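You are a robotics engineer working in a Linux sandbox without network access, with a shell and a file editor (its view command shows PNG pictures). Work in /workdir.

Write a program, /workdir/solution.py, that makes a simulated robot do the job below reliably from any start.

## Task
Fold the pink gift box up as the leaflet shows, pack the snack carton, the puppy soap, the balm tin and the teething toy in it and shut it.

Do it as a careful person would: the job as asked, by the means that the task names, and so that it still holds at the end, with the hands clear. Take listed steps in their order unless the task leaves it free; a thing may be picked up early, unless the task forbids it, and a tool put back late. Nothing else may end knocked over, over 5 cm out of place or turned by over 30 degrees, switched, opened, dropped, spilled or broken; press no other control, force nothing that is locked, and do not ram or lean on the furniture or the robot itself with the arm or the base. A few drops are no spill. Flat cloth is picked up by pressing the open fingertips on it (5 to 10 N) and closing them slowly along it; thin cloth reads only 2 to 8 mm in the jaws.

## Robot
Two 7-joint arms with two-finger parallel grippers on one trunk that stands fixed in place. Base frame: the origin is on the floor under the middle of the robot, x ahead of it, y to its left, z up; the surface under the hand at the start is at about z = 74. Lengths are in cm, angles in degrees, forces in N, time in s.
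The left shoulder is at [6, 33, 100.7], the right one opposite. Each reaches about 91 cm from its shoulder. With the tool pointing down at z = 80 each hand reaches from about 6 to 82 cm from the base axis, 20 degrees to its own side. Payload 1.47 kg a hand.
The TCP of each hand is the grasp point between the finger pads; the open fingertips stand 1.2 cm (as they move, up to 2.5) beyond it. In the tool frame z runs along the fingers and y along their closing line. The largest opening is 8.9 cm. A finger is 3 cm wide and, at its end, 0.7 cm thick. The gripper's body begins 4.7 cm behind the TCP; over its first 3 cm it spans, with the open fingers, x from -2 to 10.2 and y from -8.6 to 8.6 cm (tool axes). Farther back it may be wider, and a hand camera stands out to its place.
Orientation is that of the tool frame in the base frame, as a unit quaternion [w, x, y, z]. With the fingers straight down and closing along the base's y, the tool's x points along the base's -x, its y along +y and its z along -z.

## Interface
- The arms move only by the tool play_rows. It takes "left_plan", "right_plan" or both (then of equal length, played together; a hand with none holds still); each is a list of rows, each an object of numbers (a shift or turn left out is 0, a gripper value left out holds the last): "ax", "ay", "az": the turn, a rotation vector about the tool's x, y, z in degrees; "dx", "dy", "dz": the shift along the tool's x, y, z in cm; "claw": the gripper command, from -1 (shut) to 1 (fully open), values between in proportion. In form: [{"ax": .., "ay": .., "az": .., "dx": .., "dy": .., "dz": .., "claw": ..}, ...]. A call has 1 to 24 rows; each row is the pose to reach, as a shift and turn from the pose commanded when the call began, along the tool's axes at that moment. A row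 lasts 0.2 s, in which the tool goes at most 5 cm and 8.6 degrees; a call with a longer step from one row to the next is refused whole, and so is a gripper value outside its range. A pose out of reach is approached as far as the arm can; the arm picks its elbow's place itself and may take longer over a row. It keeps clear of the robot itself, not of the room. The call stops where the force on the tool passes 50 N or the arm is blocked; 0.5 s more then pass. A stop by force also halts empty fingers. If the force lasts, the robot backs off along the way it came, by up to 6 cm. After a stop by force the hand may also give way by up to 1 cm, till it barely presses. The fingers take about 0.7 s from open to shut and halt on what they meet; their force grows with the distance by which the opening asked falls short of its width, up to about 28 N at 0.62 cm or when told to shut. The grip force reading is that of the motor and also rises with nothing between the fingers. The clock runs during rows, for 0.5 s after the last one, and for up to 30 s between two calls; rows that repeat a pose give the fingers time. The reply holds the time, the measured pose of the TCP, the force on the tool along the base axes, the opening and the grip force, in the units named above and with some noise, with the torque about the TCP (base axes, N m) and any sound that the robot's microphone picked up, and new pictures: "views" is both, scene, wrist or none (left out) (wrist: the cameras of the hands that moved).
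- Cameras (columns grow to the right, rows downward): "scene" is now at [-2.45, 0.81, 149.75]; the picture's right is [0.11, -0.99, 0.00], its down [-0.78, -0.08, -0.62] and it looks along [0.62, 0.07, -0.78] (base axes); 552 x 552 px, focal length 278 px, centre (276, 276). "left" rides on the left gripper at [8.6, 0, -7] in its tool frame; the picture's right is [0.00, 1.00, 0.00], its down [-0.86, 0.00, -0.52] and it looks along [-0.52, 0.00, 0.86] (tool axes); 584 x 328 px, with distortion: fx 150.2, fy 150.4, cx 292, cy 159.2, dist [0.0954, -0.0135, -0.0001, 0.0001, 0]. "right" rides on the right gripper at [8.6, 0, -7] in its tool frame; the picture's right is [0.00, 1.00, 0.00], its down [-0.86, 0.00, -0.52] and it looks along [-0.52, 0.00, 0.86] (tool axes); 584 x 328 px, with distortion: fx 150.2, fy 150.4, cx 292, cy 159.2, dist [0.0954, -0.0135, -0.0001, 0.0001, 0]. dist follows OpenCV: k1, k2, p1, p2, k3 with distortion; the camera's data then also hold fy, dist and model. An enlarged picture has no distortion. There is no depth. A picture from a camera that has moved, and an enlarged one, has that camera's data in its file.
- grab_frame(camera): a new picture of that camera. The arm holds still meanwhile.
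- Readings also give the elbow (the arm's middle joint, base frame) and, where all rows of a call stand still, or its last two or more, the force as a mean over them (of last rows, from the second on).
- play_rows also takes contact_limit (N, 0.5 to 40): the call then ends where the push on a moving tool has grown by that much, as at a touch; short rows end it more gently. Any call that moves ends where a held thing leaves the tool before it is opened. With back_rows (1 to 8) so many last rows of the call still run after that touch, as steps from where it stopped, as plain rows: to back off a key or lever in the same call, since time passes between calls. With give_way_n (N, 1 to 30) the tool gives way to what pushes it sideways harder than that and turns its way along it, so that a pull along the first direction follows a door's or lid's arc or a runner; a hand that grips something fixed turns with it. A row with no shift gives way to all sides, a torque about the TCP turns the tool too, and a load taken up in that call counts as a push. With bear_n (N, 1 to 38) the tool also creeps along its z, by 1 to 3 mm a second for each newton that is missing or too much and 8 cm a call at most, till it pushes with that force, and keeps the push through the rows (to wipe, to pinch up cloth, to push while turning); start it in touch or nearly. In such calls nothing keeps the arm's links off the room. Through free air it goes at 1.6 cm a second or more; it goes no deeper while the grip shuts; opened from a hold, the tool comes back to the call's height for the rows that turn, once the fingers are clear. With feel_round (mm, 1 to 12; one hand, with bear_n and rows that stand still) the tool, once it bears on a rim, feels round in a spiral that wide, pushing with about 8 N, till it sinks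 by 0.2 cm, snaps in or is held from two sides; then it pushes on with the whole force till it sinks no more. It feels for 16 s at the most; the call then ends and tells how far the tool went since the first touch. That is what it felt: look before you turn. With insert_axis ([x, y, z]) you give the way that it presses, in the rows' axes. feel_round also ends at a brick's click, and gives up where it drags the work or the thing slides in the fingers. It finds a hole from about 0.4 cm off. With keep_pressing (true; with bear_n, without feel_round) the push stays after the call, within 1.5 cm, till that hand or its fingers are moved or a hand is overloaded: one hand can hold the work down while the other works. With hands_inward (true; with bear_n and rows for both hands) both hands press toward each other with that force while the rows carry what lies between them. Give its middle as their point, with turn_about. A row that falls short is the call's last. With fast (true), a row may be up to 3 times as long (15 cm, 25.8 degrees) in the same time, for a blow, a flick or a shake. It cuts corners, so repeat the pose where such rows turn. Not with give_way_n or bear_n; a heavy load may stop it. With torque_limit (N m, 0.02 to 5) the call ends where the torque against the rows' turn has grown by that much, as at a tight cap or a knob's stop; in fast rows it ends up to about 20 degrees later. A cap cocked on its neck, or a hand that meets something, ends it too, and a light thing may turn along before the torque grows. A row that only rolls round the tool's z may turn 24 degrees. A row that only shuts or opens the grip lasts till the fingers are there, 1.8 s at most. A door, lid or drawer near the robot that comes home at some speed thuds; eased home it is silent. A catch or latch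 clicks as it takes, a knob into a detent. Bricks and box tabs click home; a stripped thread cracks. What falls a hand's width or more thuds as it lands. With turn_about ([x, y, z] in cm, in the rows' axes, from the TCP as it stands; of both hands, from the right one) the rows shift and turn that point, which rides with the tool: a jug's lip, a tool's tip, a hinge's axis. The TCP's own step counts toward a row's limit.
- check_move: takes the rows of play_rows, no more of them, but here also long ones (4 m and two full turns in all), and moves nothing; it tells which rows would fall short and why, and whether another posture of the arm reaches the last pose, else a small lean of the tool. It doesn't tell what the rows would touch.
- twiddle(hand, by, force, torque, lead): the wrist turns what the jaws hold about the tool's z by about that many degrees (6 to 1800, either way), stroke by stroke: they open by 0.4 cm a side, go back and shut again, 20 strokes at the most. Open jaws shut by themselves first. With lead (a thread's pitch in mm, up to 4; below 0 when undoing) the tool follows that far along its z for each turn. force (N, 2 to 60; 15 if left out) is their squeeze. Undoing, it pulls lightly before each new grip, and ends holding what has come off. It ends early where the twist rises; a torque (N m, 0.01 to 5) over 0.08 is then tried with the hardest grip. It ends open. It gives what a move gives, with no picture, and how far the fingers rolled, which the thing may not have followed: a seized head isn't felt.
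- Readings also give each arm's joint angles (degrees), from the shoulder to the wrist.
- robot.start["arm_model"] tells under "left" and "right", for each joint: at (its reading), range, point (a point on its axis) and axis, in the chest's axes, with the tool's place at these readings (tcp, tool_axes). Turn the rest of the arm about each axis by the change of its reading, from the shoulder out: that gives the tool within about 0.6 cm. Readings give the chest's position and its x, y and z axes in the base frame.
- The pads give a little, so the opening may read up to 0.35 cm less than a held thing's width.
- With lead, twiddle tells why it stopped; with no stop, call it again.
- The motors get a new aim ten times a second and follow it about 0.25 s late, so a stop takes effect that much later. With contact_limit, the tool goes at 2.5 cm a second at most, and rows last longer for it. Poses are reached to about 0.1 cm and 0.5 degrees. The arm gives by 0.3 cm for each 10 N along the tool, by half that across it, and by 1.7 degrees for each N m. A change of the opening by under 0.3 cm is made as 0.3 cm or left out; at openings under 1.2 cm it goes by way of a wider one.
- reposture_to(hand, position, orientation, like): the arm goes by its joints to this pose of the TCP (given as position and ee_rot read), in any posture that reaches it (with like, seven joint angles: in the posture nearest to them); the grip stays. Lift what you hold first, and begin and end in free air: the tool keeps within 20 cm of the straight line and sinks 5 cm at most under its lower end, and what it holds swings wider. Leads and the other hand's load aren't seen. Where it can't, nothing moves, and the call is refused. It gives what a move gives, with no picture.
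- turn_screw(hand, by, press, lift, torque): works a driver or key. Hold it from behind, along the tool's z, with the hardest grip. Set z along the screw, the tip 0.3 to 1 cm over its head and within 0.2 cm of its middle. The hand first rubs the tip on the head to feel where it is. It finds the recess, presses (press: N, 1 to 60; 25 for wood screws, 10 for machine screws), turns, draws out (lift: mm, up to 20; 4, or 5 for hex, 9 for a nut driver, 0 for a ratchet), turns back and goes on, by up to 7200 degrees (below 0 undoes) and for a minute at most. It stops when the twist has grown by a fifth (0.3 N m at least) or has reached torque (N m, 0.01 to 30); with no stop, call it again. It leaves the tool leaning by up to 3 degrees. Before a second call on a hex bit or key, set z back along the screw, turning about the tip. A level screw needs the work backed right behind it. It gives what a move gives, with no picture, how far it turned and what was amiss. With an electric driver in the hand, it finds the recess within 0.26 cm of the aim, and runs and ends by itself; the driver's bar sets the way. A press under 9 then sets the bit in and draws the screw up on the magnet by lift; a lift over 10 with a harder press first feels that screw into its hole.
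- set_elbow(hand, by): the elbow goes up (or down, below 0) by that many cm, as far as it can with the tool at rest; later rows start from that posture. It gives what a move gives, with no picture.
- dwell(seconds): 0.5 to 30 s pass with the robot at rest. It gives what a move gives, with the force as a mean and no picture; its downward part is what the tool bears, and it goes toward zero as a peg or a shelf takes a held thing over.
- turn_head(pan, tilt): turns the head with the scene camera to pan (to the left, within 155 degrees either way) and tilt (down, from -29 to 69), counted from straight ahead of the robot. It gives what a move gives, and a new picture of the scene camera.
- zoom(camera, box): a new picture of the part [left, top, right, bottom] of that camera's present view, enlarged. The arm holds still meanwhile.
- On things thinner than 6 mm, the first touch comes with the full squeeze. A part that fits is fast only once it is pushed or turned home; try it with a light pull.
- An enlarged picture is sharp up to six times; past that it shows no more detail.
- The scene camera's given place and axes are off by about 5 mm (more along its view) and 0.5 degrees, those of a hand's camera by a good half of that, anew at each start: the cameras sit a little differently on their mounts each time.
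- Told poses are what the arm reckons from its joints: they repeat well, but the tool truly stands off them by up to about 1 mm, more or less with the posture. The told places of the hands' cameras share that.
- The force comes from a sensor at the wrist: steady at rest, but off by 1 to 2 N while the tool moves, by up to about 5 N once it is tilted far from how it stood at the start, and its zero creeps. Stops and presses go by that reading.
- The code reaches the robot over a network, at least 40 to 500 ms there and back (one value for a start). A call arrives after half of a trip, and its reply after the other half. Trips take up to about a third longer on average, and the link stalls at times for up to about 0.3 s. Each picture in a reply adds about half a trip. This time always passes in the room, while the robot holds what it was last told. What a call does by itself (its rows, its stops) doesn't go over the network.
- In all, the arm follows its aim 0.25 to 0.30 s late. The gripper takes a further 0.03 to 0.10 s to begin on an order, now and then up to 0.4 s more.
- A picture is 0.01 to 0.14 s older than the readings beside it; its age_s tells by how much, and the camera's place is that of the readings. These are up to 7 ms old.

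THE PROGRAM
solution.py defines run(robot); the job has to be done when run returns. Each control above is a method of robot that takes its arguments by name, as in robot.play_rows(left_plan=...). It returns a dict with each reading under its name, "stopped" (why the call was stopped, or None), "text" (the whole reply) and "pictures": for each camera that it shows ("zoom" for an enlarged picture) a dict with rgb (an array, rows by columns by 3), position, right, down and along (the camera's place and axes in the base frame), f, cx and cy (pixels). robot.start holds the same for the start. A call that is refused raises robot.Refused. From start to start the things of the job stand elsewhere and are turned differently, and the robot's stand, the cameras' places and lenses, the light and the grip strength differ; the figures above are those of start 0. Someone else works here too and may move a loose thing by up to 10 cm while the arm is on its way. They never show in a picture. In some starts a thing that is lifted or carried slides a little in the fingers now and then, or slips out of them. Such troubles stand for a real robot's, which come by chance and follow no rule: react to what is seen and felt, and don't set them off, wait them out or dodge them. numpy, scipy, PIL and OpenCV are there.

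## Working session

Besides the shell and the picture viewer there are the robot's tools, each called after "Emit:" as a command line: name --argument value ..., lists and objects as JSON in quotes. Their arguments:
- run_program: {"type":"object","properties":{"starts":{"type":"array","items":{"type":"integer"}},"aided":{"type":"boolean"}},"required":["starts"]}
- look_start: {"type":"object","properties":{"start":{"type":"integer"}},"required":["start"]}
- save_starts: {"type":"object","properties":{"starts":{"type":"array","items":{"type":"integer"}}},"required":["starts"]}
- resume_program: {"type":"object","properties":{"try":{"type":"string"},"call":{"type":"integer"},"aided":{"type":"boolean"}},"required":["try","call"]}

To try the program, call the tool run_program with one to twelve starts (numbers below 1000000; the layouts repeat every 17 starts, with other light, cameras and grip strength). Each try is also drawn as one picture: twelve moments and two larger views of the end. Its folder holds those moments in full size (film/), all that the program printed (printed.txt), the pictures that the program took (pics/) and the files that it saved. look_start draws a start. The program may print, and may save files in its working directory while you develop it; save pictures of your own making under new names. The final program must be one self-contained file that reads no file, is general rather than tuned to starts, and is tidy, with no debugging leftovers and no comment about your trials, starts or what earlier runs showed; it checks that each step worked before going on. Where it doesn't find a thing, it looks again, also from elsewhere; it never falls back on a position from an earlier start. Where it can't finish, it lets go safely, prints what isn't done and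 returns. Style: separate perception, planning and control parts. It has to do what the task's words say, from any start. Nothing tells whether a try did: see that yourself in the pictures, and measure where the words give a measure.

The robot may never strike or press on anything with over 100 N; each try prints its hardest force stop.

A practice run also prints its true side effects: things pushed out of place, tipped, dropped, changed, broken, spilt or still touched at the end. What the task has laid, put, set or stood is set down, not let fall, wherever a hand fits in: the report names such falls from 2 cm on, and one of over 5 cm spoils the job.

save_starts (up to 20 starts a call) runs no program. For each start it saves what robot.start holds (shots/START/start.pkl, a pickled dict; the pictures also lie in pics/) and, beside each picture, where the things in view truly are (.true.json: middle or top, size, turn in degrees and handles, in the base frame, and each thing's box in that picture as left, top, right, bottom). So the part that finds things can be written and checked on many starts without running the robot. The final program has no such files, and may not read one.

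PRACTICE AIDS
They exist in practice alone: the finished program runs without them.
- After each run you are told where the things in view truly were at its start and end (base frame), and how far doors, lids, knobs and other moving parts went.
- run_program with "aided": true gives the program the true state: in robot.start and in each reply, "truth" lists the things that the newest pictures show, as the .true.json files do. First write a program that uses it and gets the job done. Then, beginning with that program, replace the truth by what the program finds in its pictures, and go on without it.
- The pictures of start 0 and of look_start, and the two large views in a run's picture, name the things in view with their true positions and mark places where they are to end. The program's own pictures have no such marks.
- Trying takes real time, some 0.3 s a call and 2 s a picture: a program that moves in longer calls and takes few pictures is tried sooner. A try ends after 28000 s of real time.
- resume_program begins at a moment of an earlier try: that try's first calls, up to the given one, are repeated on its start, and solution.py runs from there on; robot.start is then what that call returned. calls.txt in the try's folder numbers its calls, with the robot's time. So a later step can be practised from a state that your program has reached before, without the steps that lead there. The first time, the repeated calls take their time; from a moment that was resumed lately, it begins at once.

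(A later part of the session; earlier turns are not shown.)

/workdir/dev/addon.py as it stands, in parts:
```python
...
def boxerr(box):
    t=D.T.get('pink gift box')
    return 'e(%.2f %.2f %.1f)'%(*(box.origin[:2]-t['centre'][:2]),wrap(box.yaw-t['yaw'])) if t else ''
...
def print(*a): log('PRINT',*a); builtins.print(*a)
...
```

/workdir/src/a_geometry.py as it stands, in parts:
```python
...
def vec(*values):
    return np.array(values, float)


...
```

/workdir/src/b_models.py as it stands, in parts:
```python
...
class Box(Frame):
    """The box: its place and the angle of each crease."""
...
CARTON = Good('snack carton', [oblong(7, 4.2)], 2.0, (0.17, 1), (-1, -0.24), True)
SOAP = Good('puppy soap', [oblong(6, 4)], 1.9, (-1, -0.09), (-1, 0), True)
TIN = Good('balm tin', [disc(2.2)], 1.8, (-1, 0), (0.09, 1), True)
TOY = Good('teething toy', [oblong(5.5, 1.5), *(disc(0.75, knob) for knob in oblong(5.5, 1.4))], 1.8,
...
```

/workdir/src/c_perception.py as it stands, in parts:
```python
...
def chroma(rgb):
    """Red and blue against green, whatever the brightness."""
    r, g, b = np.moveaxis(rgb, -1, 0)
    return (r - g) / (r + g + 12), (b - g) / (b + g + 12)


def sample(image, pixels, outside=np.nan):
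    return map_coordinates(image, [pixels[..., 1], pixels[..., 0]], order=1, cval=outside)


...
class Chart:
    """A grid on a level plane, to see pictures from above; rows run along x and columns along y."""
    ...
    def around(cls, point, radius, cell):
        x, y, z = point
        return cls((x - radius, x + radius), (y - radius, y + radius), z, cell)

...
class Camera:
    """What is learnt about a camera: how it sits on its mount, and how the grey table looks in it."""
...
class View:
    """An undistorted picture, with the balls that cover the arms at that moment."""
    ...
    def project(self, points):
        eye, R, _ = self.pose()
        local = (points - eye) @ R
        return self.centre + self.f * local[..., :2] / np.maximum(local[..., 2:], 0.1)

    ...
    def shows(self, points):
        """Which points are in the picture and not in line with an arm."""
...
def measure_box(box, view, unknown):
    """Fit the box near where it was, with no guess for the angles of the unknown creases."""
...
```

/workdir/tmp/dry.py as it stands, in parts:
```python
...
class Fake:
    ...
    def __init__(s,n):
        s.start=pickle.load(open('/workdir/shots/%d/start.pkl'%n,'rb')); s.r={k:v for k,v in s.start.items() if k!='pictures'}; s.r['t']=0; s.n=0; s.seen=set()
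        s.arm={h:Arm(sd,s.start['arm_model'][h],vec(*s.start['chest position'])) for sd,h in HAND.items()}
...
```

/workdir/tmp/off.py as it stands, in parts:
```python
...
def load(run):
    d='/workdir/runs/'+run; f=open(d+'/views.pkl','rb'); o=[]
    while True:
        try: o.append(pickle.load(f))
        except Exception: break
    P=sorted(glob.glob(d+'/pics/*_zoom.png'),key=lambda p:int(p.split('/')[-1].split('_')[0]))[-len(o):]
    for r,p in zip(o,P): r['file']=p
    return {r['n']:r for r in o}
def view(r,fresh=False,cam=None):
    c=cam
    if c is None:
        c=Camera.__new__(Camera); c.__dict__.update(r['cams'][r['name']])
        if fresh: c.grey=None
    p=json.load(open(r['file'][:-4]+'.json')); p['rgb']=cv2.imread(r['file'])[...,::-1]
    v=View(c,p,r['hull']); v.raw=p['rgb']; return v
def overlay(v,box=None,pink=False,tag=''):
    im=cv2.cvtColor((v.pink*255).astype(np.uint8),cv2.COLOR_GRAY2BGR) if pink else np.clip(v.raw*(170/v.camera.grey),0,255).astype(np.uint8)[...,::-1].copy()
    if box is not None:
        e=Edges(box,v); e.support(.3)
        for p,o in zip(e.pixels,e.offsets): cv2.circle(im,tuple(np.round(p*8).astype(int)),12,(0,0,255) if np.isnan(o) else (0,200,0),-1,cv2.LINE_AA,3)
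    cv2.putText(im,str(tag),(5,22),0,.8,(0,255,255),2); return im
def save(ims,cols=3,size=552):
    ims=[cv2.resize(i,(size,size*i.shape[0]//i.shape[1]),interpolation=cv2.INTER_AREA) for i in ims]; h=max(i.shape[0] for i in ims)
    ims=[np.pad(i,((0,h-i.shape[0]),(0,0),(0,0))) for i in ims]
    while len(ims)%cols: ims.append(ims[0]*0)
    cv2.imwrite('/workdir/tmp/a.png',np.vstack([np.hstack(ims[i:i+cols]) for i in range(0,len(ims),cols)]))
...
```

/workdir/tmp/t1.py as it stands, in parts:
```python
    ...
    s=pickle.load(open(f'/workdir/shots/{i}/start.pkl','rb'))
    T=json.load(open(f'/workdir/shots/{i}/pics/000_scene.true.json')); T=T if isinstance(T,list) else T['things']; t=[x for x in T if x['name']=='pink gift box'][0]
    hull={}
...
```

```bash
cd /workdir
tmp/sm 045 | cut -c1-170
```

```text
== 045_start17
edge 45.1 -89.8 work [47.11 18.01] e(0.24 0.04 0.1) back=9 flap=-4 back=89 front=91 Rbe=89 Rfe=88 Lbe=89 Lfe=93 back=89   
213 pack.approach carton board [26.19 16.16] e [-1.18  0.86] -87 
223 pack.approach carton board [26.2  16.15] e [-1.19  0.85] -87 
233 pack.approach carton board [26.34 16.01] e [-1.33  0.71] -90 
240 pack.approach carton board [26.25 16.03] e [-1.31  0.8 ] -88 
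250 pack.approach carton board [31.1  21.48] e [ 4.1  -4.09] 48 
260 pack.approach carton board [28.26 18.02] e [-0.94  1.27] -88 
267 pack.approach carton board [28.44 17.95] e [-1.01  1.09] -86 
268 pack.pick right hand out of reach: row 13 (row 13: joint 7 at its end (1 is at the shoulder) 
269 pack.pick right hand out of reach: row 2 (row 2: joint 7 at its end (1 is at the shoulder);  
271 pack.search right hand out of reach: row 2 (row 2: joint 7 at its end (1 is at the shoulder) 
272 pack.search right hand out of reach: row 2 (row 2: joint 7 at its end (1 is at the shoulder) 
280 pack.approach carton table [25.58 34.33] e [15.39  3.82] -84 
285 pack.approach carton NOT FOUND 
293 pack.approach carton table [25.28 34.56] e [15.62  4.12] -84 
298 pack.approach carton NOT FOUND 
PRINT Not done: pack the goods, shut the box (could not pack the snack carton). 
END calls 304 t 767.1 
== 045_start18
7 _survey.survey.track.measure NOFIT scene 0.48 e(0.73 0.19 -1.1) 
9 _survey.survey.track.measure NOFIT scene 0.47 e(0.72 0.19 -1.1) 
11 _survey.survey.track.measure NOFIT scene 0.48 e(0.73 0.20 -1.1) 
edge 50.3 -90.4 work [52.29 17.99] e(-0.42 -1.09 179.4) 
16 slide_blank.hover.track.measure NOFIT scene 0.37 e(0.35 0.53 179.5) 
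18 slide_blank.hover.track.measure NOFIT scene 0.59 e(0.40 0.62 -0.8) 
21 slide_blank.hover.track.measure NOFIT scene 0.56 e(0.71 0.16 -1.2) 
23 slide_blank.hover.track.measure NOFIT scene 0.54 e(0.73 0.17 -1.2) 
27 slide_blank.track.measure NOFIT scene 0.62 e(0.60 0.08 -0.6) 
29 slide_blank.track.measure NOFIT scene 0.63 e(0.59 0.08 -0.6) 
31 slide_blank.track.measure NOFIT scene 0.72 e(0.50 0.03 -0.8) 
33 slide_blank.track.measure NOFIT scene 0.72 e(0.51 0.03 -0.8) 
35 slide_blank.track.measure NOFIT scene 0.70 e(0.48 -0.03 -0.8) 
37 slide_blank.track.measure NOFIT scene 0.70 e(0.47 -0.03 -0.8) 
40 slide_blank.hover.track.measure NOFIT scene 0.69 e(0.47 -0.03 -0.8) 
42 slide_blank.hover.track.measure NOFIT scene 0.70 e(0.47 -0.03 -0.8) 
46 slide_blank.track.measure NOFIT scene 0.61 e(0.42 -0.00 -0.2) 
48 slide_blank.track.measure NOFIT scene 0.61 e(0.43 0.00 -0.2) 
50 slide_blank.track.measure NOFIT scene 0.70 e(0.44 -0.00 -0.3) 
52 slide_blank.track.measure NOFIT scene 0.73 e(0.44 0.00 -0.3) 
54 slide_blank.track.measure NOFIT scene 0.61 e(0.37 0.03 -0.3) 
56 slide_blank.track.measure NOFIT scene 0.61 e(0.38 0.02 -0.3) 
58 slide_blank.track.measure NOFIT scene 0.66 e(0.44 0.02 -0.7) 
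60 slide_blank.track.measure NOFIT scene 0.66 e(0.45 0.02 -0.7) 
62 slide_blank.track.measure NOFIT scene 0.59 e(0.46 0.17 -0.5) 
64 slide_blank.track.measure NOFIT scene 0.60 e(0.45 0.17 -0.6) 
66 slide_blank.track.measure NOFIT scene 0.62 e(0.36 0.16 -0.8) 
68 slide_blank.track.measure NOFIT scene 0.61 e(0.35 0.16 -0.8) 
70 slide_blank.track.measure NOFIT scene 0.59 e(0.31 0.21 -0.4) 
72 slide_blank.track.measure NOFIT scene 0.58 e(0.31 0.21 -0.4) 
75 slide_blank.track.measure NOFIT scene 0.58 e(0.04 0.40 -1.0) 
77 slide_blank.track.measure NOFIT scene 0.57 e(0.04 0.40 -1.0) 
79 slide_blank.track.measure NOFIT scene 0.55 e(0.08 0.42 -0.9) 
81 slide_blank.track.measure NOFIT scene 0.54 e(0.08 0.43 -0.9) 
83 slide_blank.track.measure NOFIT scene 0.53 e(0.08 0.42 -0.9) 
87 slide_blank.hover.track.measure NOFIT scene 0.54 e(0.09 0.42 -0.9) 
89 slide_blank.hover.track.measure NOFIT scene 0.53 e(0.09 0.42 -0.9) 
91 slide_blank.hover.track.measure NOFIT scene 0.54 e(0.09 0.42 -0.9) 
97 slide_blank.track.measure NOFIT scene 0.61 e(0.16 0.37 -0.4) 
99 slide_blank.track.measure NOFIT scene 0.62 e(0.17 0.38 -0.4) 
101 slide_blank.track.measure NOFIT scene 0.61 e(0.32 0.05 -0.3) 
103 slide_blank.track.measure NOFIT scene 0.62 e(0.33 0.05 -0.3) 
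105 slide_blank.track.measure NOFIT scene 0.60 e(0.32 0.05 0.2) 
107 slide_blank.track.measure NOFIT scene 0.60 e(0.31 0.05 0.2) 
109 slide_blank.track.measure NOFIT scene 0.61 e(0.35 0.04 -0.3) 
111 slide_blank.track.measure NOFIT scene 0.61 e(0.36 0.04 -0.3) 
113 slide_blank.track.measure NOFIT scene 0.62 e(0.38 0.10 -0.7) 
115 slide_blank.track.measure NOFIT scene 0.62 e(0.38 0.10 -0.7) 
117 slide_blank.track.measure NOFIT scene 0.60 e(0.38 0.10 -0.7) 
119 slide_blank.track.measure NOFIT scene 0.60 e(0.38 0.10 -0.7) 
121 slide_blank.track.measure NOFIT scene 0.59 e(0.34 0.10 0.1) 
123 slide_blank.track.measure NOFIT scene 0.60 e(0.33 0.10 0.1) 
125 slide_blank.track.measure NOFIT scene 0.59 e(0.29 0.11 -0.2) 
127 slide_blank.track.measure NOFIT scene 0.59 e(0.29 0.12 -0.2) 
130 slide_blank.track.measure NOFIT scene 0.54 e(0.11 0.53 -0.5) 
132 slide_blank.track.measure NOFIT scene 0.54 e(0.11 0.53 -0.5) 
134 slide_blank.track.measure NOFIT scene 0.54 e(0.11 0.53 -0.5) 
138 slide_blank.hover.track.measure NOFIT scene 0.53 e(0.10 0.52 -0.5) 
140 slide_blank.hover.track.measure NOFIT scene 0.53 e(0.11 0.52 -0.5) 
142 slide_blank.hover.track.measure NOFIT scene 0.53 e(0.11 0.53 -0.5) 
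148 slide_blank.track.measure NOFIT scene 0.61 e(0.33 0.15 -0.1) 
150 slide_blank.track.measure NOFIT scene 0.61 e(0.34 0.15 -0.1) 
152 slide_blank.track.measure NOFIT scene 0.58 e(0.29 0.09 -0.7) 
154 slide_blank.track.measure NOFIT scene 0.59 e(0.30 0.09 -0.7) 
156 slide_blank.track.measure NOFIT scene 0.59 e(0.28 0.12 0.2) 
158 slide_blank.track.measure NOFIT scene 0.59 e(0.28 0.12 0.2) 
160 slide_blank.track.measure NOFIT scene 0.59 e(0.27 0.13 0.2) 
162 slide_blank.track.measure NOFIT scene 0.60 e(0.27 0.12 0.2) 
164 slide_blank.track.measure NOFIT scene 0.61 e(0.33 0.12 -0.0) 
166 slide_blank.track.measure NOFIT scene 0.61 e(0.33 0.12 -0.0) 
168 slide_blank.track.measure NOFIT scene 0.59 e(0.33 0.08 -0.2) 
170 slide_blank.track.measure NOFIT scene 0.59 e(0.35 0.08 -0.2) 
172 slide_blank.track.measure NOFIT scene 0.58 e(0.35 0.08 -0.2) 
174 slide_blank.track.measure NOFIT scene 0.59 e(0.35 0.09 -0.2) 
176 slide_blank.track.measure NOFIT scene 0.58 e(0.26 0.09 -0.2) 
178 slide_blank.track.measure NOFIT scene 0.58 e(0.26 0.09 -0.2) 
180 slide_blank.track.measure NOFIT scene 0.55 e(0.18 0.57 -0.4) 
182 slide_blank.track.measure NOFIT scene 0.54 e(0.19 0.57 -0.4) 
184 slide_blank.track.measure NOFIT scene 0.55 e(0.19 0.57 -0.4) 
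188 slide_blank.hover.track.measure NOFIT scene 0.53 e(0.18 0.59 -0.5) 
190 slide_blank.hover.track.measure NOFIT scene 0.53 e(0.19 0.58 -0.4) 
192 slide_blank.hover.track.measure NOFIT scene 0.53 e(0.19 0.58 -0.4) 
198 slide_blank.track.measure NOFIT scene 0.60 e(0.28 0.09 -0.3) 
200 slide_blank.track.measure NOFIT scene 0.59 e(0.28 0.09 -0.3) 
202 slide_blank.track.measure NOFIT scene 0.55 e(0.30 0.40 -1.2) 
204 slide_blank.track.measure NOFIT scene 0.53 e(0.29 0.43 -1.2) 
206 slide_blank.track.measure NOFIT scene 0.55 e(0.45 0.04 -0.9) 
208 slide_blank.track.measure NOFIT scene 0.57 e(0.44 0.04 -0.9) 
210 slide_blank.track.measure NOFIT scene 0.55 e(0.44 0.05 -0.2) 
212 slide_blank.track.measure NOFIT scene 0.54 e(0.45 0.05 -0.2) 
214 slide_blank.track.measure NOFIT scene 0.54 e(0.45 0.05 -0.2) 
218 slide_blank.track.measure NOFIT scene 0.54 e(0.53 0.03 -0.8) 
220 slide_blank.track.measure NOFIT scene 0.54 e(0.53 0.04 -0.8) 
222 slide_blank.track.measure NOFIT scene 0.54 e(0.53 0.04 -0.8) 
224 slide_blank.track.measure NOFIT right 0.17 e(9.09 -12.95 112.8) 
226 slide_blank.track.measure NOFIT left 0.30 e(0.47 1.34 -3.9) 
PRINT Not done: fold the box up, pack the goods, shut the box (the box is not to be seen as it should be). 
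END calls 231 t 239.6 
== 045_start23
edge 40.6 -90.4 work [42.59 17.99] e(0.54 -1.29 -0.7) back=9 flap=-5 back=88 front=91 Rbe=88 Rfe=85 REALIGN -1.5 -0.6 -0.7 Lbe=90 Lfe=92 back=88  Rfe=84 
304 pack.search toy NOT FOUND 
311 pack.search toy NOT FOUND 
315 pack.is_packed toy NOT FOUND 
318 pack.search toy NOT FOUND 
324 pack.search toy NOT FOUND 
328 pack.is_packed toy NOT FOUND 
331 pack.search toy NOT FOUND 
338 pack.search toy NOT FOUND 
342 pack.is_packed toy NOT FOUND 
345 pack.search toy NOT FOUND 
352 pack.search toy NOT FOUND 
356 pack.is_packed toy NOT FOUND 
359 pack.search toy NOT FOUND 
365 pack.search toy NOT FOUND 
369 pack.is_packed toy NOT FOUND 
PRINT Not done: pack the goods, shut the box (could not pack the teething toy). 
END calls 374 t 855.3 
== 045_start25
edge 38.6 -90.0 work [40.6 18. ] e(-1.32 -0.92 -0.5) back=10 flap=-5 back=89 front=91 Rbe=87 Rfe=90 Lbe=90 Lfe=93 back=89 Rw=4  Lw=103  
350 fold_wing -0.2 0.3 -2.1 e(0.04 0.10 -1.3) 0.91 Rw=101/172 Rbe=81 
PRINT The gift box is folded, packed and shut. 
END calls 374 t 858.2 
== 045_start27
edge 40.0 -90.0 work [42. 18.] e(-0.03 0.22 0.1) back=10 flap=-5 back=89 front=91 Rbe=87 Rfe=91 Lbe=89 Lfe=92 back=89   
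231 pack.lay.carry row 1 (right hand): the held thing left the tool Lw=102  Rw=103 Rbe=81 
PRINT The gift box is folded, packed and shut. 
END calls 390 t 833.9 
== 045_start29
6 _survey.survey.track.measure NOFIT scene 0.75 e(0.96 -0.71 -0.2) 
8 _survey.survey.track.measure NOFIT scene 0.75 e(0.96 -0.71 -0.2) 
edge 40.9 -90.4 work [42.89 18.99] e(0.96 -0.71 -0.2) 
11 slide_blank.hover.track.measure NOFIT scene 0.77 e(0.95 -0.72 -0.2) 
13 slide_blank.hover.track.measure NOFIT scene 0.76 e(0.95 -0.72 -0.2) 
17 slide_blank.track.measure NOFIT scene 0.76 e(0.90 -0.74 -0.8) 
19 slide_blank.track.measure NOFIT scene 0.76 e(0.91 -0.74 -0.8) 
21 slide_blank.track.measure NOFIT scene 0.76 e(0.84 -0.72 -0.4) 
23 slide_blank.track.measure NOFIT scene 0.76 e(0.84 -0.72 -0.4) 
25 slide_blank.track.measure NOFIT scene 0.77 e(0.79 -0.70 -0.5) 
27 slide_blank.track.measure NOFIT scene 0.77 e(0.79 -0.70 -0.5) 
28 calibrate.track.measure NOFIT scene 0.77 e(0.78 -0.70 -0.5) 
30 calibrate.track.measure NOFIT scene 0.77 e(0.79 -0.71 -0.5) back=10 flap=-5 back=88 front=91 Rbe=88 Rfe=90 Lbe=89 Lfe=87 back=88   
246 pack.search carton NOT FOUND 
260 pack.search carton NOT FOUND 
273 pack.search carton NOT FOUND 
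286 pack.search carton NOT FOUND 
PRINT Not done: pack the goods, shut the box (could not pack the snack carton). 
END calls 301 t 649.5 
```

```bash
cd /workdir; sed -i "s/    if 'left the tool' in l and not who.startswith('pack'): continue/    if 'left the tool' in l and not who.startswith('pack'): continue\n    if 'NOFIT' in l or 'NOT FOUND' in l or 'out of reach' in l:\n        k=l.split()[1]+l.split()[2]; seen[k]+=1\n        if seen[k]>1: continue/" tmp/sm
cat > tmp/v1.py <<'P'
exec(open('/workdir/tmp/off.py').read())
R=load('045_start18'); ims=[]
for n in (7,101,222):
    r=R[n]; v=view(r); b=measure_box(Box(r['state']),v,()); ims+= [overlay(v,b,tag=n)]
for n in (7,101,222):
    r=R[n]; v=view(r); b=measure_box(Box(r['state']),v,()); ims+= [overlay(v,b,True,tag=n)]; print(v.camera.grey)
save(ims,3,480)
P
python3 tmp/v1.py
```

```text
[167.05 165.93 154.23]
[176.16 175.19 165.32]
[173.59 172.82 162.12]
```

View /workdir/tmp/a.png

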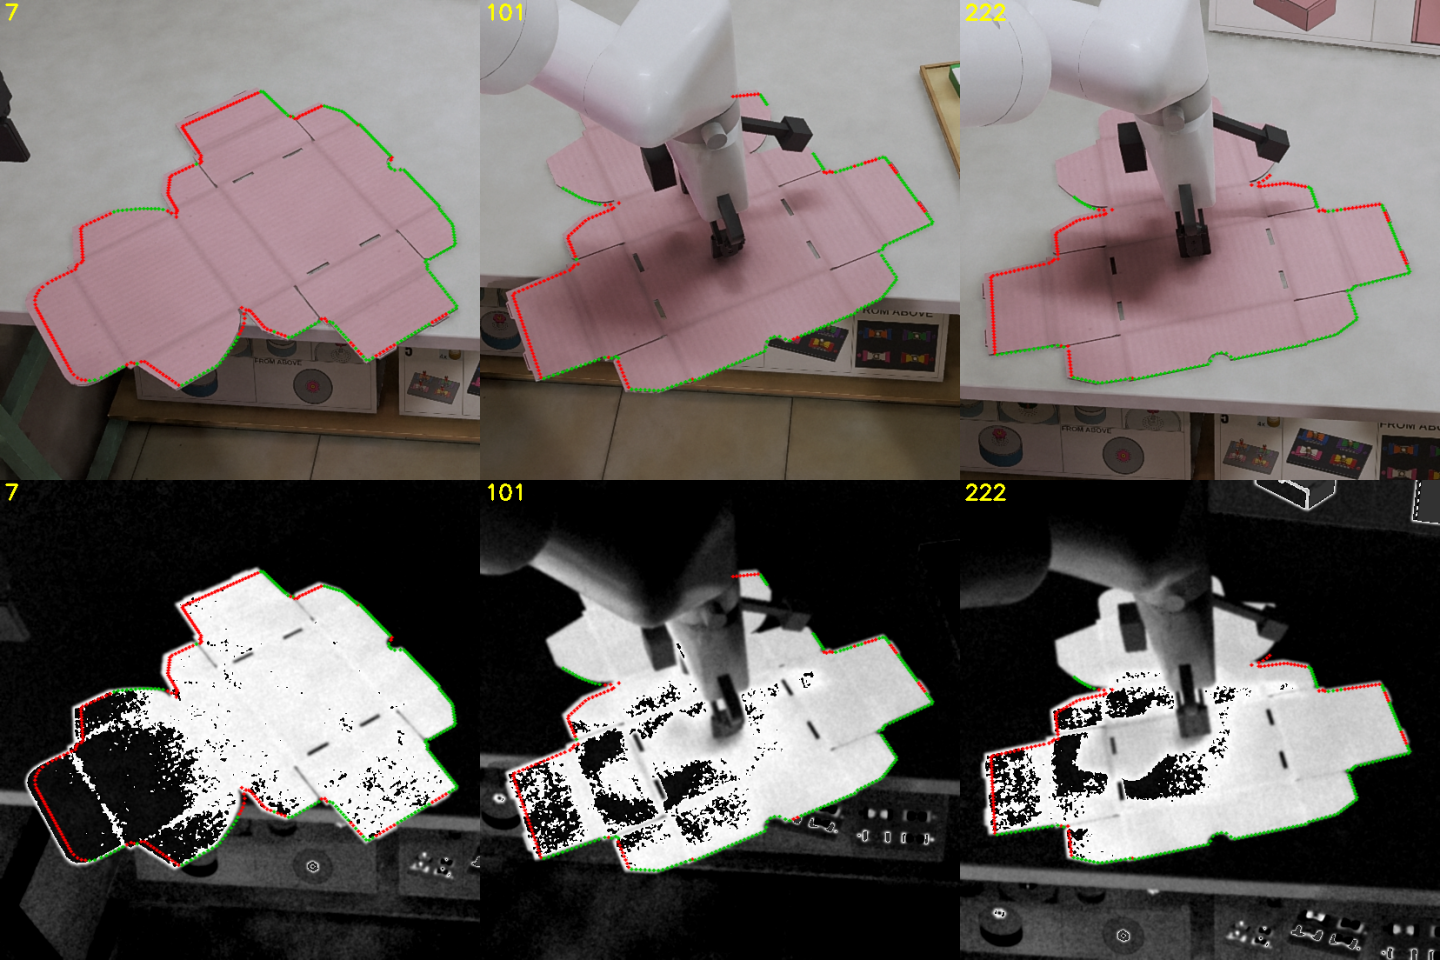

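```bash
cd /workdir; grep -v NOFIT runs/045_start18/log.txt | grep -v 'left the tool' | sed 's/slide_blank/sb/; s/e(.*//' | cut -c1-70 | paste - - - | head -40; grep -v '^#' runs/045_start18/detail.txt | sed -n '8,50p' | cut -c1-110
```

```text
13 _survey.survey 0.0 0.0 0.0 	edge 50.3 -90.4 work [52.29 17.99] 	18 sb.hover -10.2 13.4 131.6 
23 sb.hover -9.8 13.8 131.2 	29 sb 1.2 17.7 112.8 	33 sb 7.5 19.4 102.6 
37 sb 7.6 19.3 102.6 	42 sb.hover 7.6 19.3 102.6 	48 sb 8.0 15.1 98.2 
52 sb 8.1 18.2 93.1 	56 sb 7.9 14.1 89.1 	60 sb 8.1 17.3 83.7 
64 sb 0.4 15.9 71.8 	68 sb 6.3 15.4 60.6 	72 sb 3.6 14.6 57.0 
77 sb 5.7 3.1 41.4 	85 sb 7.0 2.6 42.3 	93 sb.hover 7.0 2.6 42.3 
99 sb 4.7 5.8 37.0 	103 sb 4.9 1.8 30.1 	107 sb 2.9 0.2 27.6 
111 sb 2.7 0.4 27.1 	115 sb 2.6 0.8 26.7 	119 sb 2.6 0.8 26.7 
123 sb 2.6 0.8 26.5 	127 sb 2.8 0.4 26.2 	136 sb 3.5 -0.4 26.0 
144 sb.hover 3.5 -0.4 26.0 	150 sb 2.0 1.3 24.3 	154 sb 2.0 1.0 23.7 
158 sb 2.4 0.3 22.6 	162 sb 2.4 0.3 22.6 	166 sb 2.4 0.4 22.4 
170 sb 2.3 0.5 22.2 	174 sb 2.1 0.5 22.2 	178 sb 2.1 0.5 22.2 
186 sb 2.8 -0.1 22.1 	194 sb.hover 2.8 -0.1 22.1 	200 sb 1.6 1.2 21.1 
204 sb 4.0 12.2 21.2 	208 sb 4.4 9.3 21.5 	216 sb 5.2 10.6 18.9 
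PRINT Not done: fold the box up, pack the goods, shut the box (the box	END calls 231 t 239.6	
20 slide_blank.hover.travel L F0,-0,0 w8.88 |-30,33,34,106,-25,47,-121
24 slide_blank L F0,-1,0 w8.88 |-27,39,31,104,-28,43,-120
25 slide_blank L F-4,0,10 w8.91 |-27,39,31,104,-28,43,-119
26 slide_blank L F-1,3,8 w8.96 box(69.4,16.6,74.1 y23 t0) |-12,52,33,82,-33,54,-131
30 slide_blank L F-1,3,10 w8.96 box(71.1,10.3,74.1 y13 t0) |-2,61,34,65,-34,61,-140
34 slide_blank L F-0,-0,-0 w8.88 |-3,58,35,66,-32,65,-141
38 slide_blank.hover.travel L F0,-0,-0 w8.88 |9,54,9,63,-8,66,-6
39 slide_blank.hover.travel L F-0,-0,-0 w8.88 |12,49,2,71,-2,59,28
43 slide_blank L F0,0,-0 w8.88 |12,53,2,72,-2,54,28
44 slide_blank L F-4,1,11 w8.91 box(71.2,10.2,74.1 y13 t0) |13,53,2,72,-2,54,28
45 slide_blank L F4,0,9 w9.04 box(66.9,9.9,74.1 y8 t0) |12,45,4,88,-4,46,23
49 slide_blank L F-4,-0,9 w9.13 box(70.0,9.8,74.1 y3 t0) |11,53,5,73,-5,52,15
53 slide_blank L F4,-0,10 w9.13 box(65.9,10.0,74.1 y-1 t0) |10,44,7,89,-6,45,11
57 slide_blank L F-4,0,9 w9.13 box(69.1,9.7,74.1 y-6 t0) |9,53,8,74,-7,52,3
61 slide_blank L F-0,-4,9 w9.07 box(67.7,17.3,74.1 y-18 t0) |0,50,11,79,-9,50,-18
65 slide_blank L F-0,3,9 w9.15 box(67.3,11.4,74.1 y-29 t0) |5,54,13,71,-12,54,-23
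69 slide_blank L F0,-4,10 w9.13 box(66.6,14.1,74.1 y-33 t0) |1,53,14,75,-13,53,-31
73 slide_blank L F0,0,2 w8.91 box(57.3,12.8,74.1 y-45 t0) |-1,36,18,105,-17,39,-39
74 slide_blank L F4,1,10 w8.96 box(55.3,11.9,74.1 y-48 t0) |-1,34,20,109,-18,37,-41
78 slide_blank L F0,-0,-0 w8.88 box(55.0,11.8,74.2 y-48 t0) |-3,29,22,109,-14,43,-43
86 slide_blank.hover.travel L F0,-0,-0 w8.88 |2,30,17,105,-12,46,-21
94 slide_blank L F0,0,0 w8.88 |4,35,16,105,-14,40,-19
95 slide_blank L F-3,1,10 w8.91 box(55.1,11.8,74.1 y-48 t0) |4,36,16,105,-14,40,-19
96 slide_blank L F-4,-1,11 w8.91 box(57.9,12.9,74.1 y-53 t0) |2,41,16,97,-15,44,-27
100 slide_blank L F4,0,10 w9.04 box(53.7,13.0,74.1 y-60 t0) |2,34,18,110,-18,37,-30
104 slide_blank L F2,-4,9 w9.07 box(52.2,15.0,74.1 y-63 t0) |-1,31,19,115,-17,35,-36
108 slide_blank L F-3,-4,12 w9.07 box(52.3,15.2,74.1 y-63 t0) |-2,32,20,113,-17,37,-38
112 slide_blank L F-4,-1,11 w9.04 box(52.7,15.3,74.1 y-63 t0) |-2,33,20,111,-17,38,-38
116 slide_blank L F1,-1,8 w9.04 |-2,32,20,112,-17,37,-38
120 slide_blank L F2,2,8 w9.04 |-1,32,19,113,-18,36,-37
124 slide_blank L F2,2,10 w9.04 box(52.4,15.1,74.1 y-64 t0) |-1,31,19,114,-18,35,-37
128 slide_blank L F0,0,-1 w8.88 box(52.2,15.1,74.2 y-64 t0) |-3,26,22,114,-15,41,-40
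129 slide_blank L F0,-0,-1 w8.88 |-3,26,22,114,-15,41,-40
137 slide_blank.hover.travel L F0,-0,-0 w8.88 |-2,27,21,112,-14,43,-37
145 slide_blank L F0,-0,-1 w8.88 |-1,32,19,112,-16,38,-36
146 slide_blank L F-4,2,11 w8.91 box(52.3,15.0,74.1 y-64 t0) |-1,32,19,112,-16,37,-35
147 slide_blank L F-3,-3,10 w8.91 box(53.2,15.8,74.1 y-66 t0) |-2,34,19,109,-17,38,-39
151 slide_blank L F3,1,8 w8.99 box(53.0,15.9,74.1 y-66 t0) |-2,33,19,111,-18,37,-38
155 slide_blank L F2,2,9 w8.99 box(52.3,15.5,74.1 y-68 t0) |-2,32,20,113,-18,35,-39
159 slide_blank L F-2,2,12 w8.99 |-2,32,20,112,-18,37,-39
163 slide_blank L F-4,0,12 w9.04 |-2,33,20,111,-17,38,-41
167 slide_blank L F-4,-2,10 w8.96 box(52.4,15.6,74.1 y-68 t0) |-2,34,20,110,-17,38,-42
171 slide_blank L F-1,-4,8 w8.96 box(52.4,15.8,74.1 y-68 t0) |-3,33,20,111,-17,38,-41
```

```bash
cd /workdir; cat > tmp/v1.py <<'P'
exec(open('/workdir/tmp/off.py').read())
ims=[]
for run,ns in (('045_start17',(213,)),('045_start29',(246,)),('045_start23',(304,311))):
    R=load(run); ks=sorted(R)
    for n in ns:
        for k in ([ks[ks.index(n)-1],n] if run[-2:]!='23' else [n]):
            r=R[k]; v=view(r); ims.append(overlay(v,None,tag='%s %d %s'%(run[-2:],k,r['who']))); print(k,r['name'],v.camera.grey,v.raw.shape)
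save(ims,3,500)
P
python3 tmp/v1.py; grep -v NOFIT runs/045_start29/log.txt | sed -n '/pack/,$p' | head -12 | cut -c1-120
```

```text
209 right [195.99 187.9  172.26] (327, 584, 3)
213 right [194.59 186.5  171.31] (327, 584, 3)
243 right [166.86 153.01 140.78] (327, 584, 3)
246 right [176.08 162.1  150.53] (327, 584, 3)
304 right [190.7  190.03 183.81] (327, 584, 3)
311 scene [187.35 178.87 168.73] (552, 552, 3)
224 pack.search carton board [22.8  16.39] e [-0.22 -0.02] -0
228 pack.approach carton board [22.72 16.74] e [0.13 0.05] -0
235 pack.lay -0.1 -0.0 -0.4 e(-0.06 0.05 -0.6) 0.99
243 pack.is_packed carton box [3.26 5.26] e [0.17 0.03] 0
246 pack.search carton NOT FOUND
253 pack.search carton box [3.27 5.27] e [0.18 0.02] 0
257 pack.is_packed carton box [3.34 5.2 ] e [ 0.1  -0.04] 0
260 pack.search carton NOT FOUND
266 pack.search carton box [3.27 5.24] e [0.14 0.02] 0
270 pack.is_packed carton box [3.27 5.06] e [-0.04  0.03] 0
273 pack.search carton NOT FOUND
279 pack.search carton box [3.27 5.24] e [0.14 0.02] 0
```

View /workdir/tmp/a.png

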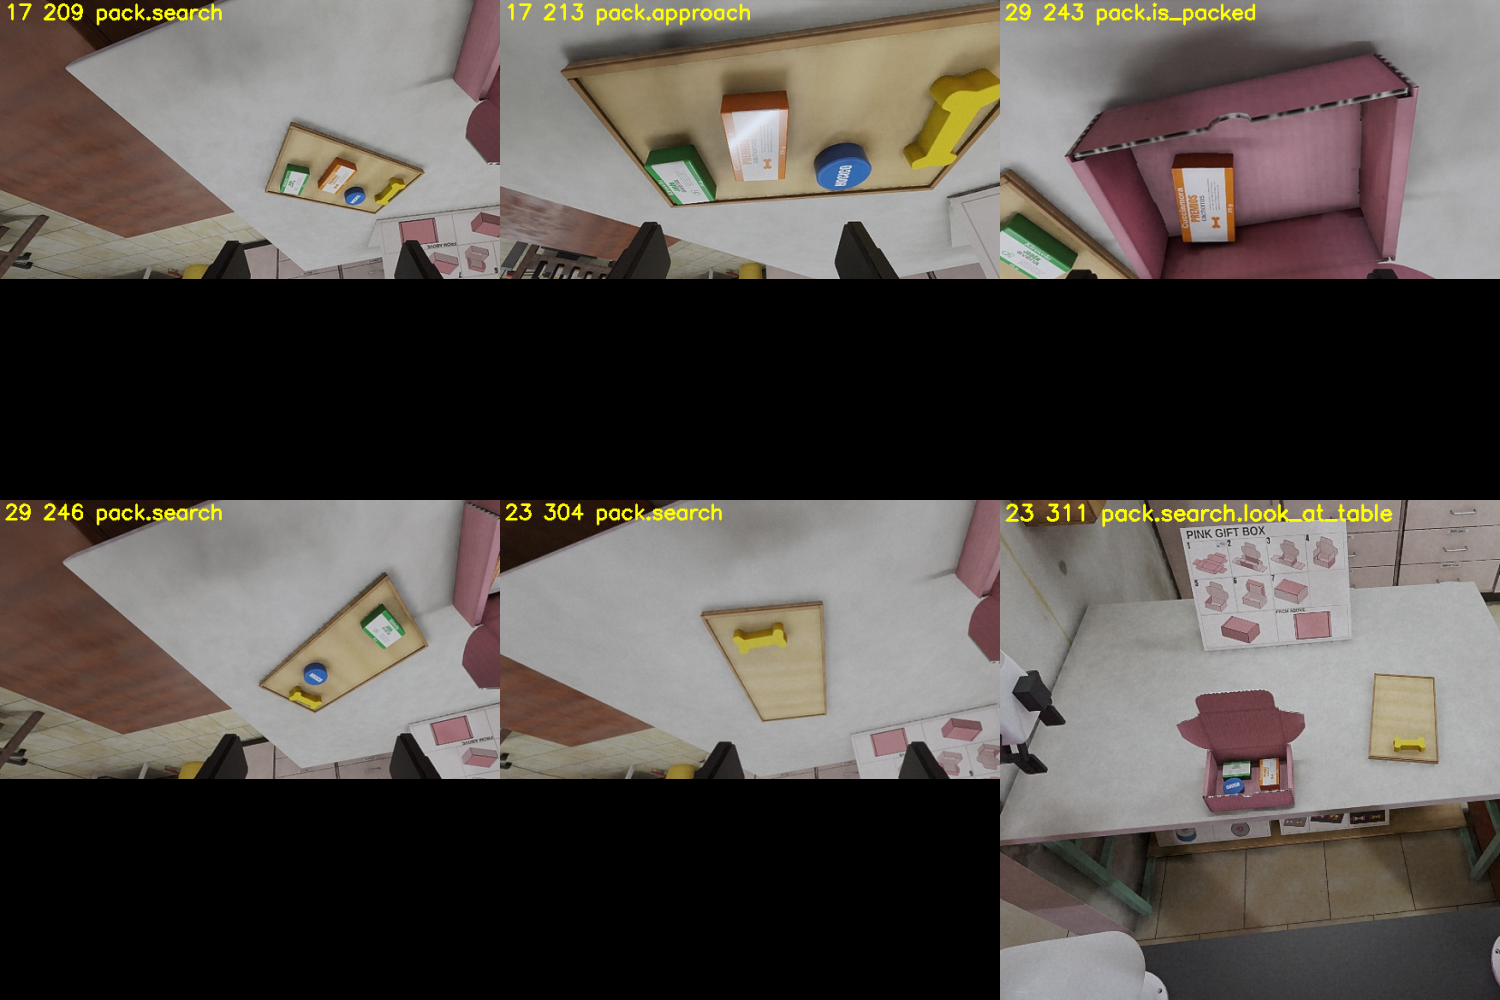

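Emit:
save_starts --starts '[100,101,102,103,104,105,106,107,108,109,110,111,112,113,114,115,116,117,118,119]'

```text
shots/100: start.pkl, pics/000_scene.true.json, pics/000_right.true.json, pics/000_left.true.json
shots/101: start.pkl, pics/000_scene.true.json, pics/000_right.true.json, pics/000_left.true.json
shots/102: start.pkl, pics/000_scene.true.json, pics/000_right.true.json, pics/000_left.true.json
shots/103: start.pkl, pics/000_scene.true.json, pics/000_right.true.json, pics/000_left.true.json
shots/104: start.pkl, pics/000_scene.true.json, pics/000_right.true.json, pics/000_left.true.json
shots/105: start.pkl, pics/000_scene.true.json, pics/000_right.true.json, pics/000_left.true.json
shots/106: start.pkl, pics/000_scene.true.json, pics/000_right.true.json, pics/000_left.true.json
shots/107: start.pkl, pics/000_scene.true.json, pics/000_right.true.json, pics/000_left.true.json
shots/108: start.pkl, pics/000_scene.true.json, pics/000_right.true.json, pics/000_left.true.json
shots/109: start.pkl, pics/000_scene.true.json, pics/000_right.true.json, pics/000_left.true.json
shots/110: start.pkl, pics/000_scene.true.json, pics/000_right.true.json, pics/000_left.true.json
shots/111: start.pkl, pics/000_scene.true.json, pics/000_right.true.json, pics/000_left.true.json
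shots/112: start.pkl, pics/000_scene.true.json, pics/000_right.true.json, pics/000_left.true.json
shots/113: start.pkl, pics/000_scene.true.json, pics/000_right.true.json, pics/000_left.true.json
shots/114: start.pkl, pics/000_scene.true.json, pics/000_right.true.json, pics/000_left.true.json
shots/115: start.pkl, pics/000_scene.true.json, pics/000_right.true.json, pics/000_left.true.json
shots/116: start.pkl, pics/000_scene.true.json, pics/000_right.true.json, pics/000_left.true.json
shots/117: start.pkl, pics/000_scene.true.json, pics/000_right.true.json, pics/000_left.true.json
shots/118: start.pkl, pics/000_scene.true.json, pics/000_right.true.json, pics/000_left.true.json
shots/119: start.pkl, pics/000_scene.true.json, pics/000_right.true.json, pics/000_left.true.json
```

Emit:
save_starts --starts '[120,121,122,123,124,125,126,127,128,129,130,131,132,133,134,135,136,137,138,139]'

```text
shots/120: start.pkl, pics/000_scene.true.json, pics/000_right.true.json, pics/000_left.true.json
shots/121: start.pkl, pics/000_scene.true.json, pics/000_right.true.json, pics/000_left.true.json
shots/122: start.pkl, pics/000_scene.true.json, pics/000_right.true.json, pics/000_left.true.json
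shots/123: start.pkl, pics/000_scene.true.json, pics/000_right.true.json, pics/000_left.true.json
shots/124: start.pkl, pics/000_scene.true.json, pics/000_right.true.json, pics/000_left.true.json
shots/125: start.pkl, pics/000_scene.true.json, pics/000_right.true.json, pics/000_left.true.json
shots/126: start.pkl, pics/000_scene.true.json, pics/000_right.true.json, pics/000_left.true.json
shots/127: start.pkl, pics/000_scene.true.json, pics/000_right.true.json, pics/000_left.true.json
shots/128: start.pkl, pics/000_scene.true.json, pics/000_right.true.json, pics/000_left.true.json
shots/129: start.pkl, pics/000_scene.true.json, pics/000_right.true.json, pics/000_left.true.json
shots/130: start.pkl, pics/000_scene.true.json, pics/000_right.true.json, pics/000_left.true.json
shots/131: start.pkl, pics/000_scene.true.json, pics/000_right.true.json, pics/000_left.true.json
shots/132: start.pkl, pics/000_scene.true.json, pics/000_right.true.json, pics/000_left.true.json
shots/133: start.pkl, pics/000_scene.true.json, pics/000_right.true.json, pics/000_left.true.json
shots/134: start.pkl, pics/000_scene.true.json, pics/000_right.true.json, pics/000_left.true.json
shots/135: start.pkl, pics/000_scene.true.json, pics/000_right.true.json, pics/000_left.true.json
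shots/136: start.pkl, pics/000_scene.true.json, pics/000_right.true.json, pics/000_left.true.json
shots/137: start.pkl, pics/000_scene.true.json, pics/000_right.true.json, pics/000_left.true.json
shots/138: start.pkl, pics/000_scene.true.json, pics/000_right.true.json, pics/000_left.true.json
shots/139: start.pkl, pics/000_scene.true.json, pics/000_right.true.json, pics/000_left.true.json
```

```bash
cd /workdir; awk '$1>=229 && $1<=243' runs/045_start29/detail.txt | grep -v '^#' | cut -c1-150; ls shots | tr '\n' ' '; ls shots/5/pics
```

```text
229 pack.pick R F1,1,1 w5.84 carton(61.7,-10.0,75.8 y26 t0) |31,56,-16,57,13,79,-8
230 pack.pick R F0,-0,0 w5.84 |31,58,-16,59,13,76,-8
231 pack.pick R F0,0,0 w4.20 carton(61.6,-9.8,75.8 y28 t0) |31,58,-16,59,13,76,-8
232 pack.pick R F0,-0,-0 w4.20 carton(61.5,-9.9,78.6 y28 t0) |31,56,-16,58,12,79,-8
233 pack.lay.carry R F1,-0,-0 w4.20 carton(48.9,-13.5,78.6 y148 t0) |37,9,-6,136,-19,30,-97
234 pack.lay.carry R F0,0,-0 w4.20 carton(49.5,-11.4,78.6 y-178 t0) |30,7,-1,141,-16,21,-135
236 pack.lay.carry R F0,-0,0 w4.20 box(50.2,14.4,74.1 y-80 t0) carton(52.7,11.4,83.8 y-177 t12) |52,30,0,98,-30,46,-108
237 pack.lay R F0,0,-0 w4.20 box(50.6,14.4,74.1 y-79 t0) carton(53.1,11.4,77.3 y-177 t12) |54,37,-3,99,-31,39,-105
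238 pack.lay R F0,0,-0 w4.20 carton(53.1,11.4,76.2 y-177 t12) |54,38,-3,99,-32,38,-104
239 pack.lay R F0,-0,0 w4.91 carton(53.0,11.2,75.3 y180 t0) |54,38,-3,99,-32,38,-104
240 pack.lay R F1,0,-0 w4.91 |54,35,-2,98,-31,41,-106
241 pack.is_packed R F0,0,0 w4.91 |52,28,0,96,-28,50,-110
242 pack.is_packed R F1,0,0 w8.88 |46,28,6,92,-13,54,-120
0 1 10 100 101 102 103 104 105 106 107 108 109 11 110 111 112 113 114 115 116 117 118 119 12 120 121 122 123 124 125 126 127 128 129 13 130 131 132 133 134 135 136 137 138 139 14 15 16 2 3 4 5 6 7 8 9 000_left.json
000_left.png
000_left.true.json
000_right.json
000_right.png
000_right.true.json
000_scene.json
000_scene.png
000_scene.true.json
```

```bash
cd /workdir; cat > tmp/col.py <<'P'
exec(open('/workdir/tmp/off.py').read())
import collections
S=collections.defaultdict(list)
for d in sorted(glob.glob('/workdir/shots/*')):
    s=pickle.load(open(d+'/start.pkl','rb'))
    T={t['name']:t for t in (lambda j:j if isinstance(j,list) else j['things'])(json.load(open(d+'/pics/000_scene.true.json')))}
    for cam in ('scene','right'):
        p=dict(s['pictures'][cam]); c=Camera(cam,p,[1]*6)
        if cam!='scene':
            K=np.array([[p['f'],0,p['cx']-.5],[0,p.get('fy',p['f']),p['cy']-.5],[0,0,1]]); K2=K.copy(); K2[1,1]=p['f']
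            p['rgb']=cv2.undistort(p['rgb'],K,np.array(p['dist']),None,K2)
        try: v=View(c,p,[(0,0,-500,1)])
        except Exception as e: continue
        red,blue=chroma(v.rgb)
        def patch(name,r):
            if name not in T: return None
            t=T[name]; ch=Chart.around(vec(*t['centre'][:2],75.8),r,.2); P=ch.points.reshape(-1,3)
            if not v.shows(P).all(): return None
            px=v.project(P); return sample(red,px),sample(blue,px),sample(v.rgb.max(axis=2),px)
        row={}
        o=patch('teething toy',3.5)
        if o is not None and 'gift goods board' in T:
            k=np.argsort(o[1]); row['toy']=(np.median(o[0][k[:80]]),np.median(o[1][k[:80]])); 
            b=patch('gift goods board',6)
            if b is not None:
                m=(b[0]>0)&(b[0]<.13)&(b[1]<-.06); row['board']=(np.median(b[0][m]),np.median(b[1][m])); row['ratio']=(row['toy'][1]/row['board'][1],row['toy'][1]-row['board'][1])
        for n,f in (('snack carton',lambda o:-o[0]),('puppy soap',lambda o:o[0]),('balm tin',lambda o:-o[1])):
            o=patch(n,3.5)
            if o is not None: k=np.argsort(f(o))[:120]; row[n]=(np.median(o[0][k]),np.median(o[1][k]))
        o=patch('pink gift box',4)
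        if o is not None: row['pink']=(np.median(o[0]),np.median(o[1])); row['r-g']=(np.median(o[0]*2*o[2]/(1+o[0])),np.median(o[2]))
        for k,x in row.items(): S[cam,k].append(x)
for k,x in sorted(S.items()):
    x=np.array(x); print(k,len(x),np.nanpercentile(x[:,0],[0,5,50,95,100]),np.nanpercentile(x[:,1],[0,5,50,95,100]))
R=load('045_start23'); 
for n in (304,311):
    v=view(R[n]); red,blue=chroma(v.rgb); px=v.project(Chart.around(vec(54.2,-22,76.5),3.5,.2).points.reshape(-1,3)); b=np.sort(sample(blue,px)); print(n,b[[10,60,120,200,800,1000]])
P
python3 tmp/col.py 2>&1 | grep -v Warn
```

```text
('right', 'balm tin') 37 [-0.28 -0.26 -0.21 -0.19 -0.18] [0.16 0.17 0.19 0.23 0.24]
('right', 'board') 19 [0.03 0.03 0.04 0.05 0.05] [-0.12 -0.12 -0.11 -0.1  -0.09]
('right', 'pink') 27 [0.07 0.07 0.08 0.1  0.12] [0.02 0.02 0.03 0.04 0.04]
('right', 'puppy soap') 40 [-0.29 -0.25 -0.19 -0.11 -0.1 ] [-0.33 -0.28 -0.22 -0.14 -0.12]
('right', 'r-g') 27 [21.86 22.68 27.3  32.83 38.29] [172.33 173.26 178.7  183.13 184.15]
('right', 'ratio') 19 [4.38 4.42 4.75 5.54 5.86] [-0.52 -0.5  -0.41 -0.34 -0.33]
('right', 'snack carton') 39 [0.16 0.17 0.24 0.29 0.3 ] [-0.41 -0.4  -0.33 -0.22 -0.2 ]
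('right', 'toy') 21 [0.03 0.04 0.07 0.09 0.11] [-0.67 -0.63 -0.52 -0.43 -0.43]
('scene', 'balm tin') 57 [-0.2  -0.19 -0.16 -0.12 -0.1 ] [0.13 0.14 0.17 0.2  0.21]
('scene', 'board') 25 [0.03 0.03 0.04 0.05 0.05] [-0.12 -0.11 -0.1  -0.09 -0.08]
('scene', 'pink') 57 [0.04 0.07 0.08 0.09 0.1 ] [0.02 0.02 0.03 0.03 0.04]
('scene', 'puppy soap') 57 [-0.23 -0.2  -0.15 -0.08 -0.04] [-0.28 -0.28 -0.21 -0.14 -0.08]
('scene', 'r-g') 57 [ 2.91 22.06 26.27 29.96 31.51] [ 36.04 169.72 177.55 181.97 186.89]
('scene', 'ratio') 25 [4.33 4.4  4.92 5.66 5.83] [-0.48 -0.47 -0.42 -0.33 -0.3 ]
('scene', 'snack carton') 57 [0.14 0.16 0.23 0.27 0.3 ] [-0.38 -0.37 -0.29 -0.2  -0.12]
('scene', 'toy') 25 [0.06 0.06 0.08 0.1  0.11] [-0.58 -0.58 -0.52 -0.42 -0.39]
304 [-0.69 -0.65 -0.55 -0.45 -0.11 -0.1 ]
311 [-0.72 -0.65 -0.55 -0.45 -0.14 -0.11]
```

```bash
cd /workdir; cat > tmp/v1.py <<'P'
exec(open('/workdir/tmp/off.py').read())
ims=[]
for run,n in (('045_start17',213),('045_start23',None),('045_start27',None)):
    R=load(run); n=n or max(k for k in R if R[k]['who'].endswith('is_packed') and k<(300 if '23' in run else 999)); v=view(R[n])
    red,blue=chroma(v.rgb); hue=np.degrees(np.arctan2(blue,red)); viv=np.hypot(red,blue)
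    ims.append(overlay(v,tag=n))
    h=cv2.applyColorMap((np.clip((hue+100)/140,0,1)*255).astype(np.uint8),cv2.COLORMAP_TURBO); h[viv<.04]=128; ims.append(h)
    ims.append(cv2.applyColorMap((np.clip(viv/.6,0,1)*255).astype(np.uint8),cv2.COLORMAP_TURBO))
    if run.endswith('17'):
        for nm,(x,y) in dict(glare=(300,150),glareo=(268,150),top=(326,135),side=(300,118),rim=(300,47),rimin=(300,57),board=(400,100),shadow=(300,100),label=(300,200)).items(): print(nm,'%.0f %.2f'%(hue[y,x],viv[y,x]),end='; ')
save(ims,3,480)
P
python3 tmp/v1.py
```

```text
glare 111 0.02; glareo -13 0.05; top 11 0.02; side -48 0.49; rim -52 0.16; rimin -59 0.17; board -72 0.12; shadow -59 0.20; label 112 0.01; 
```

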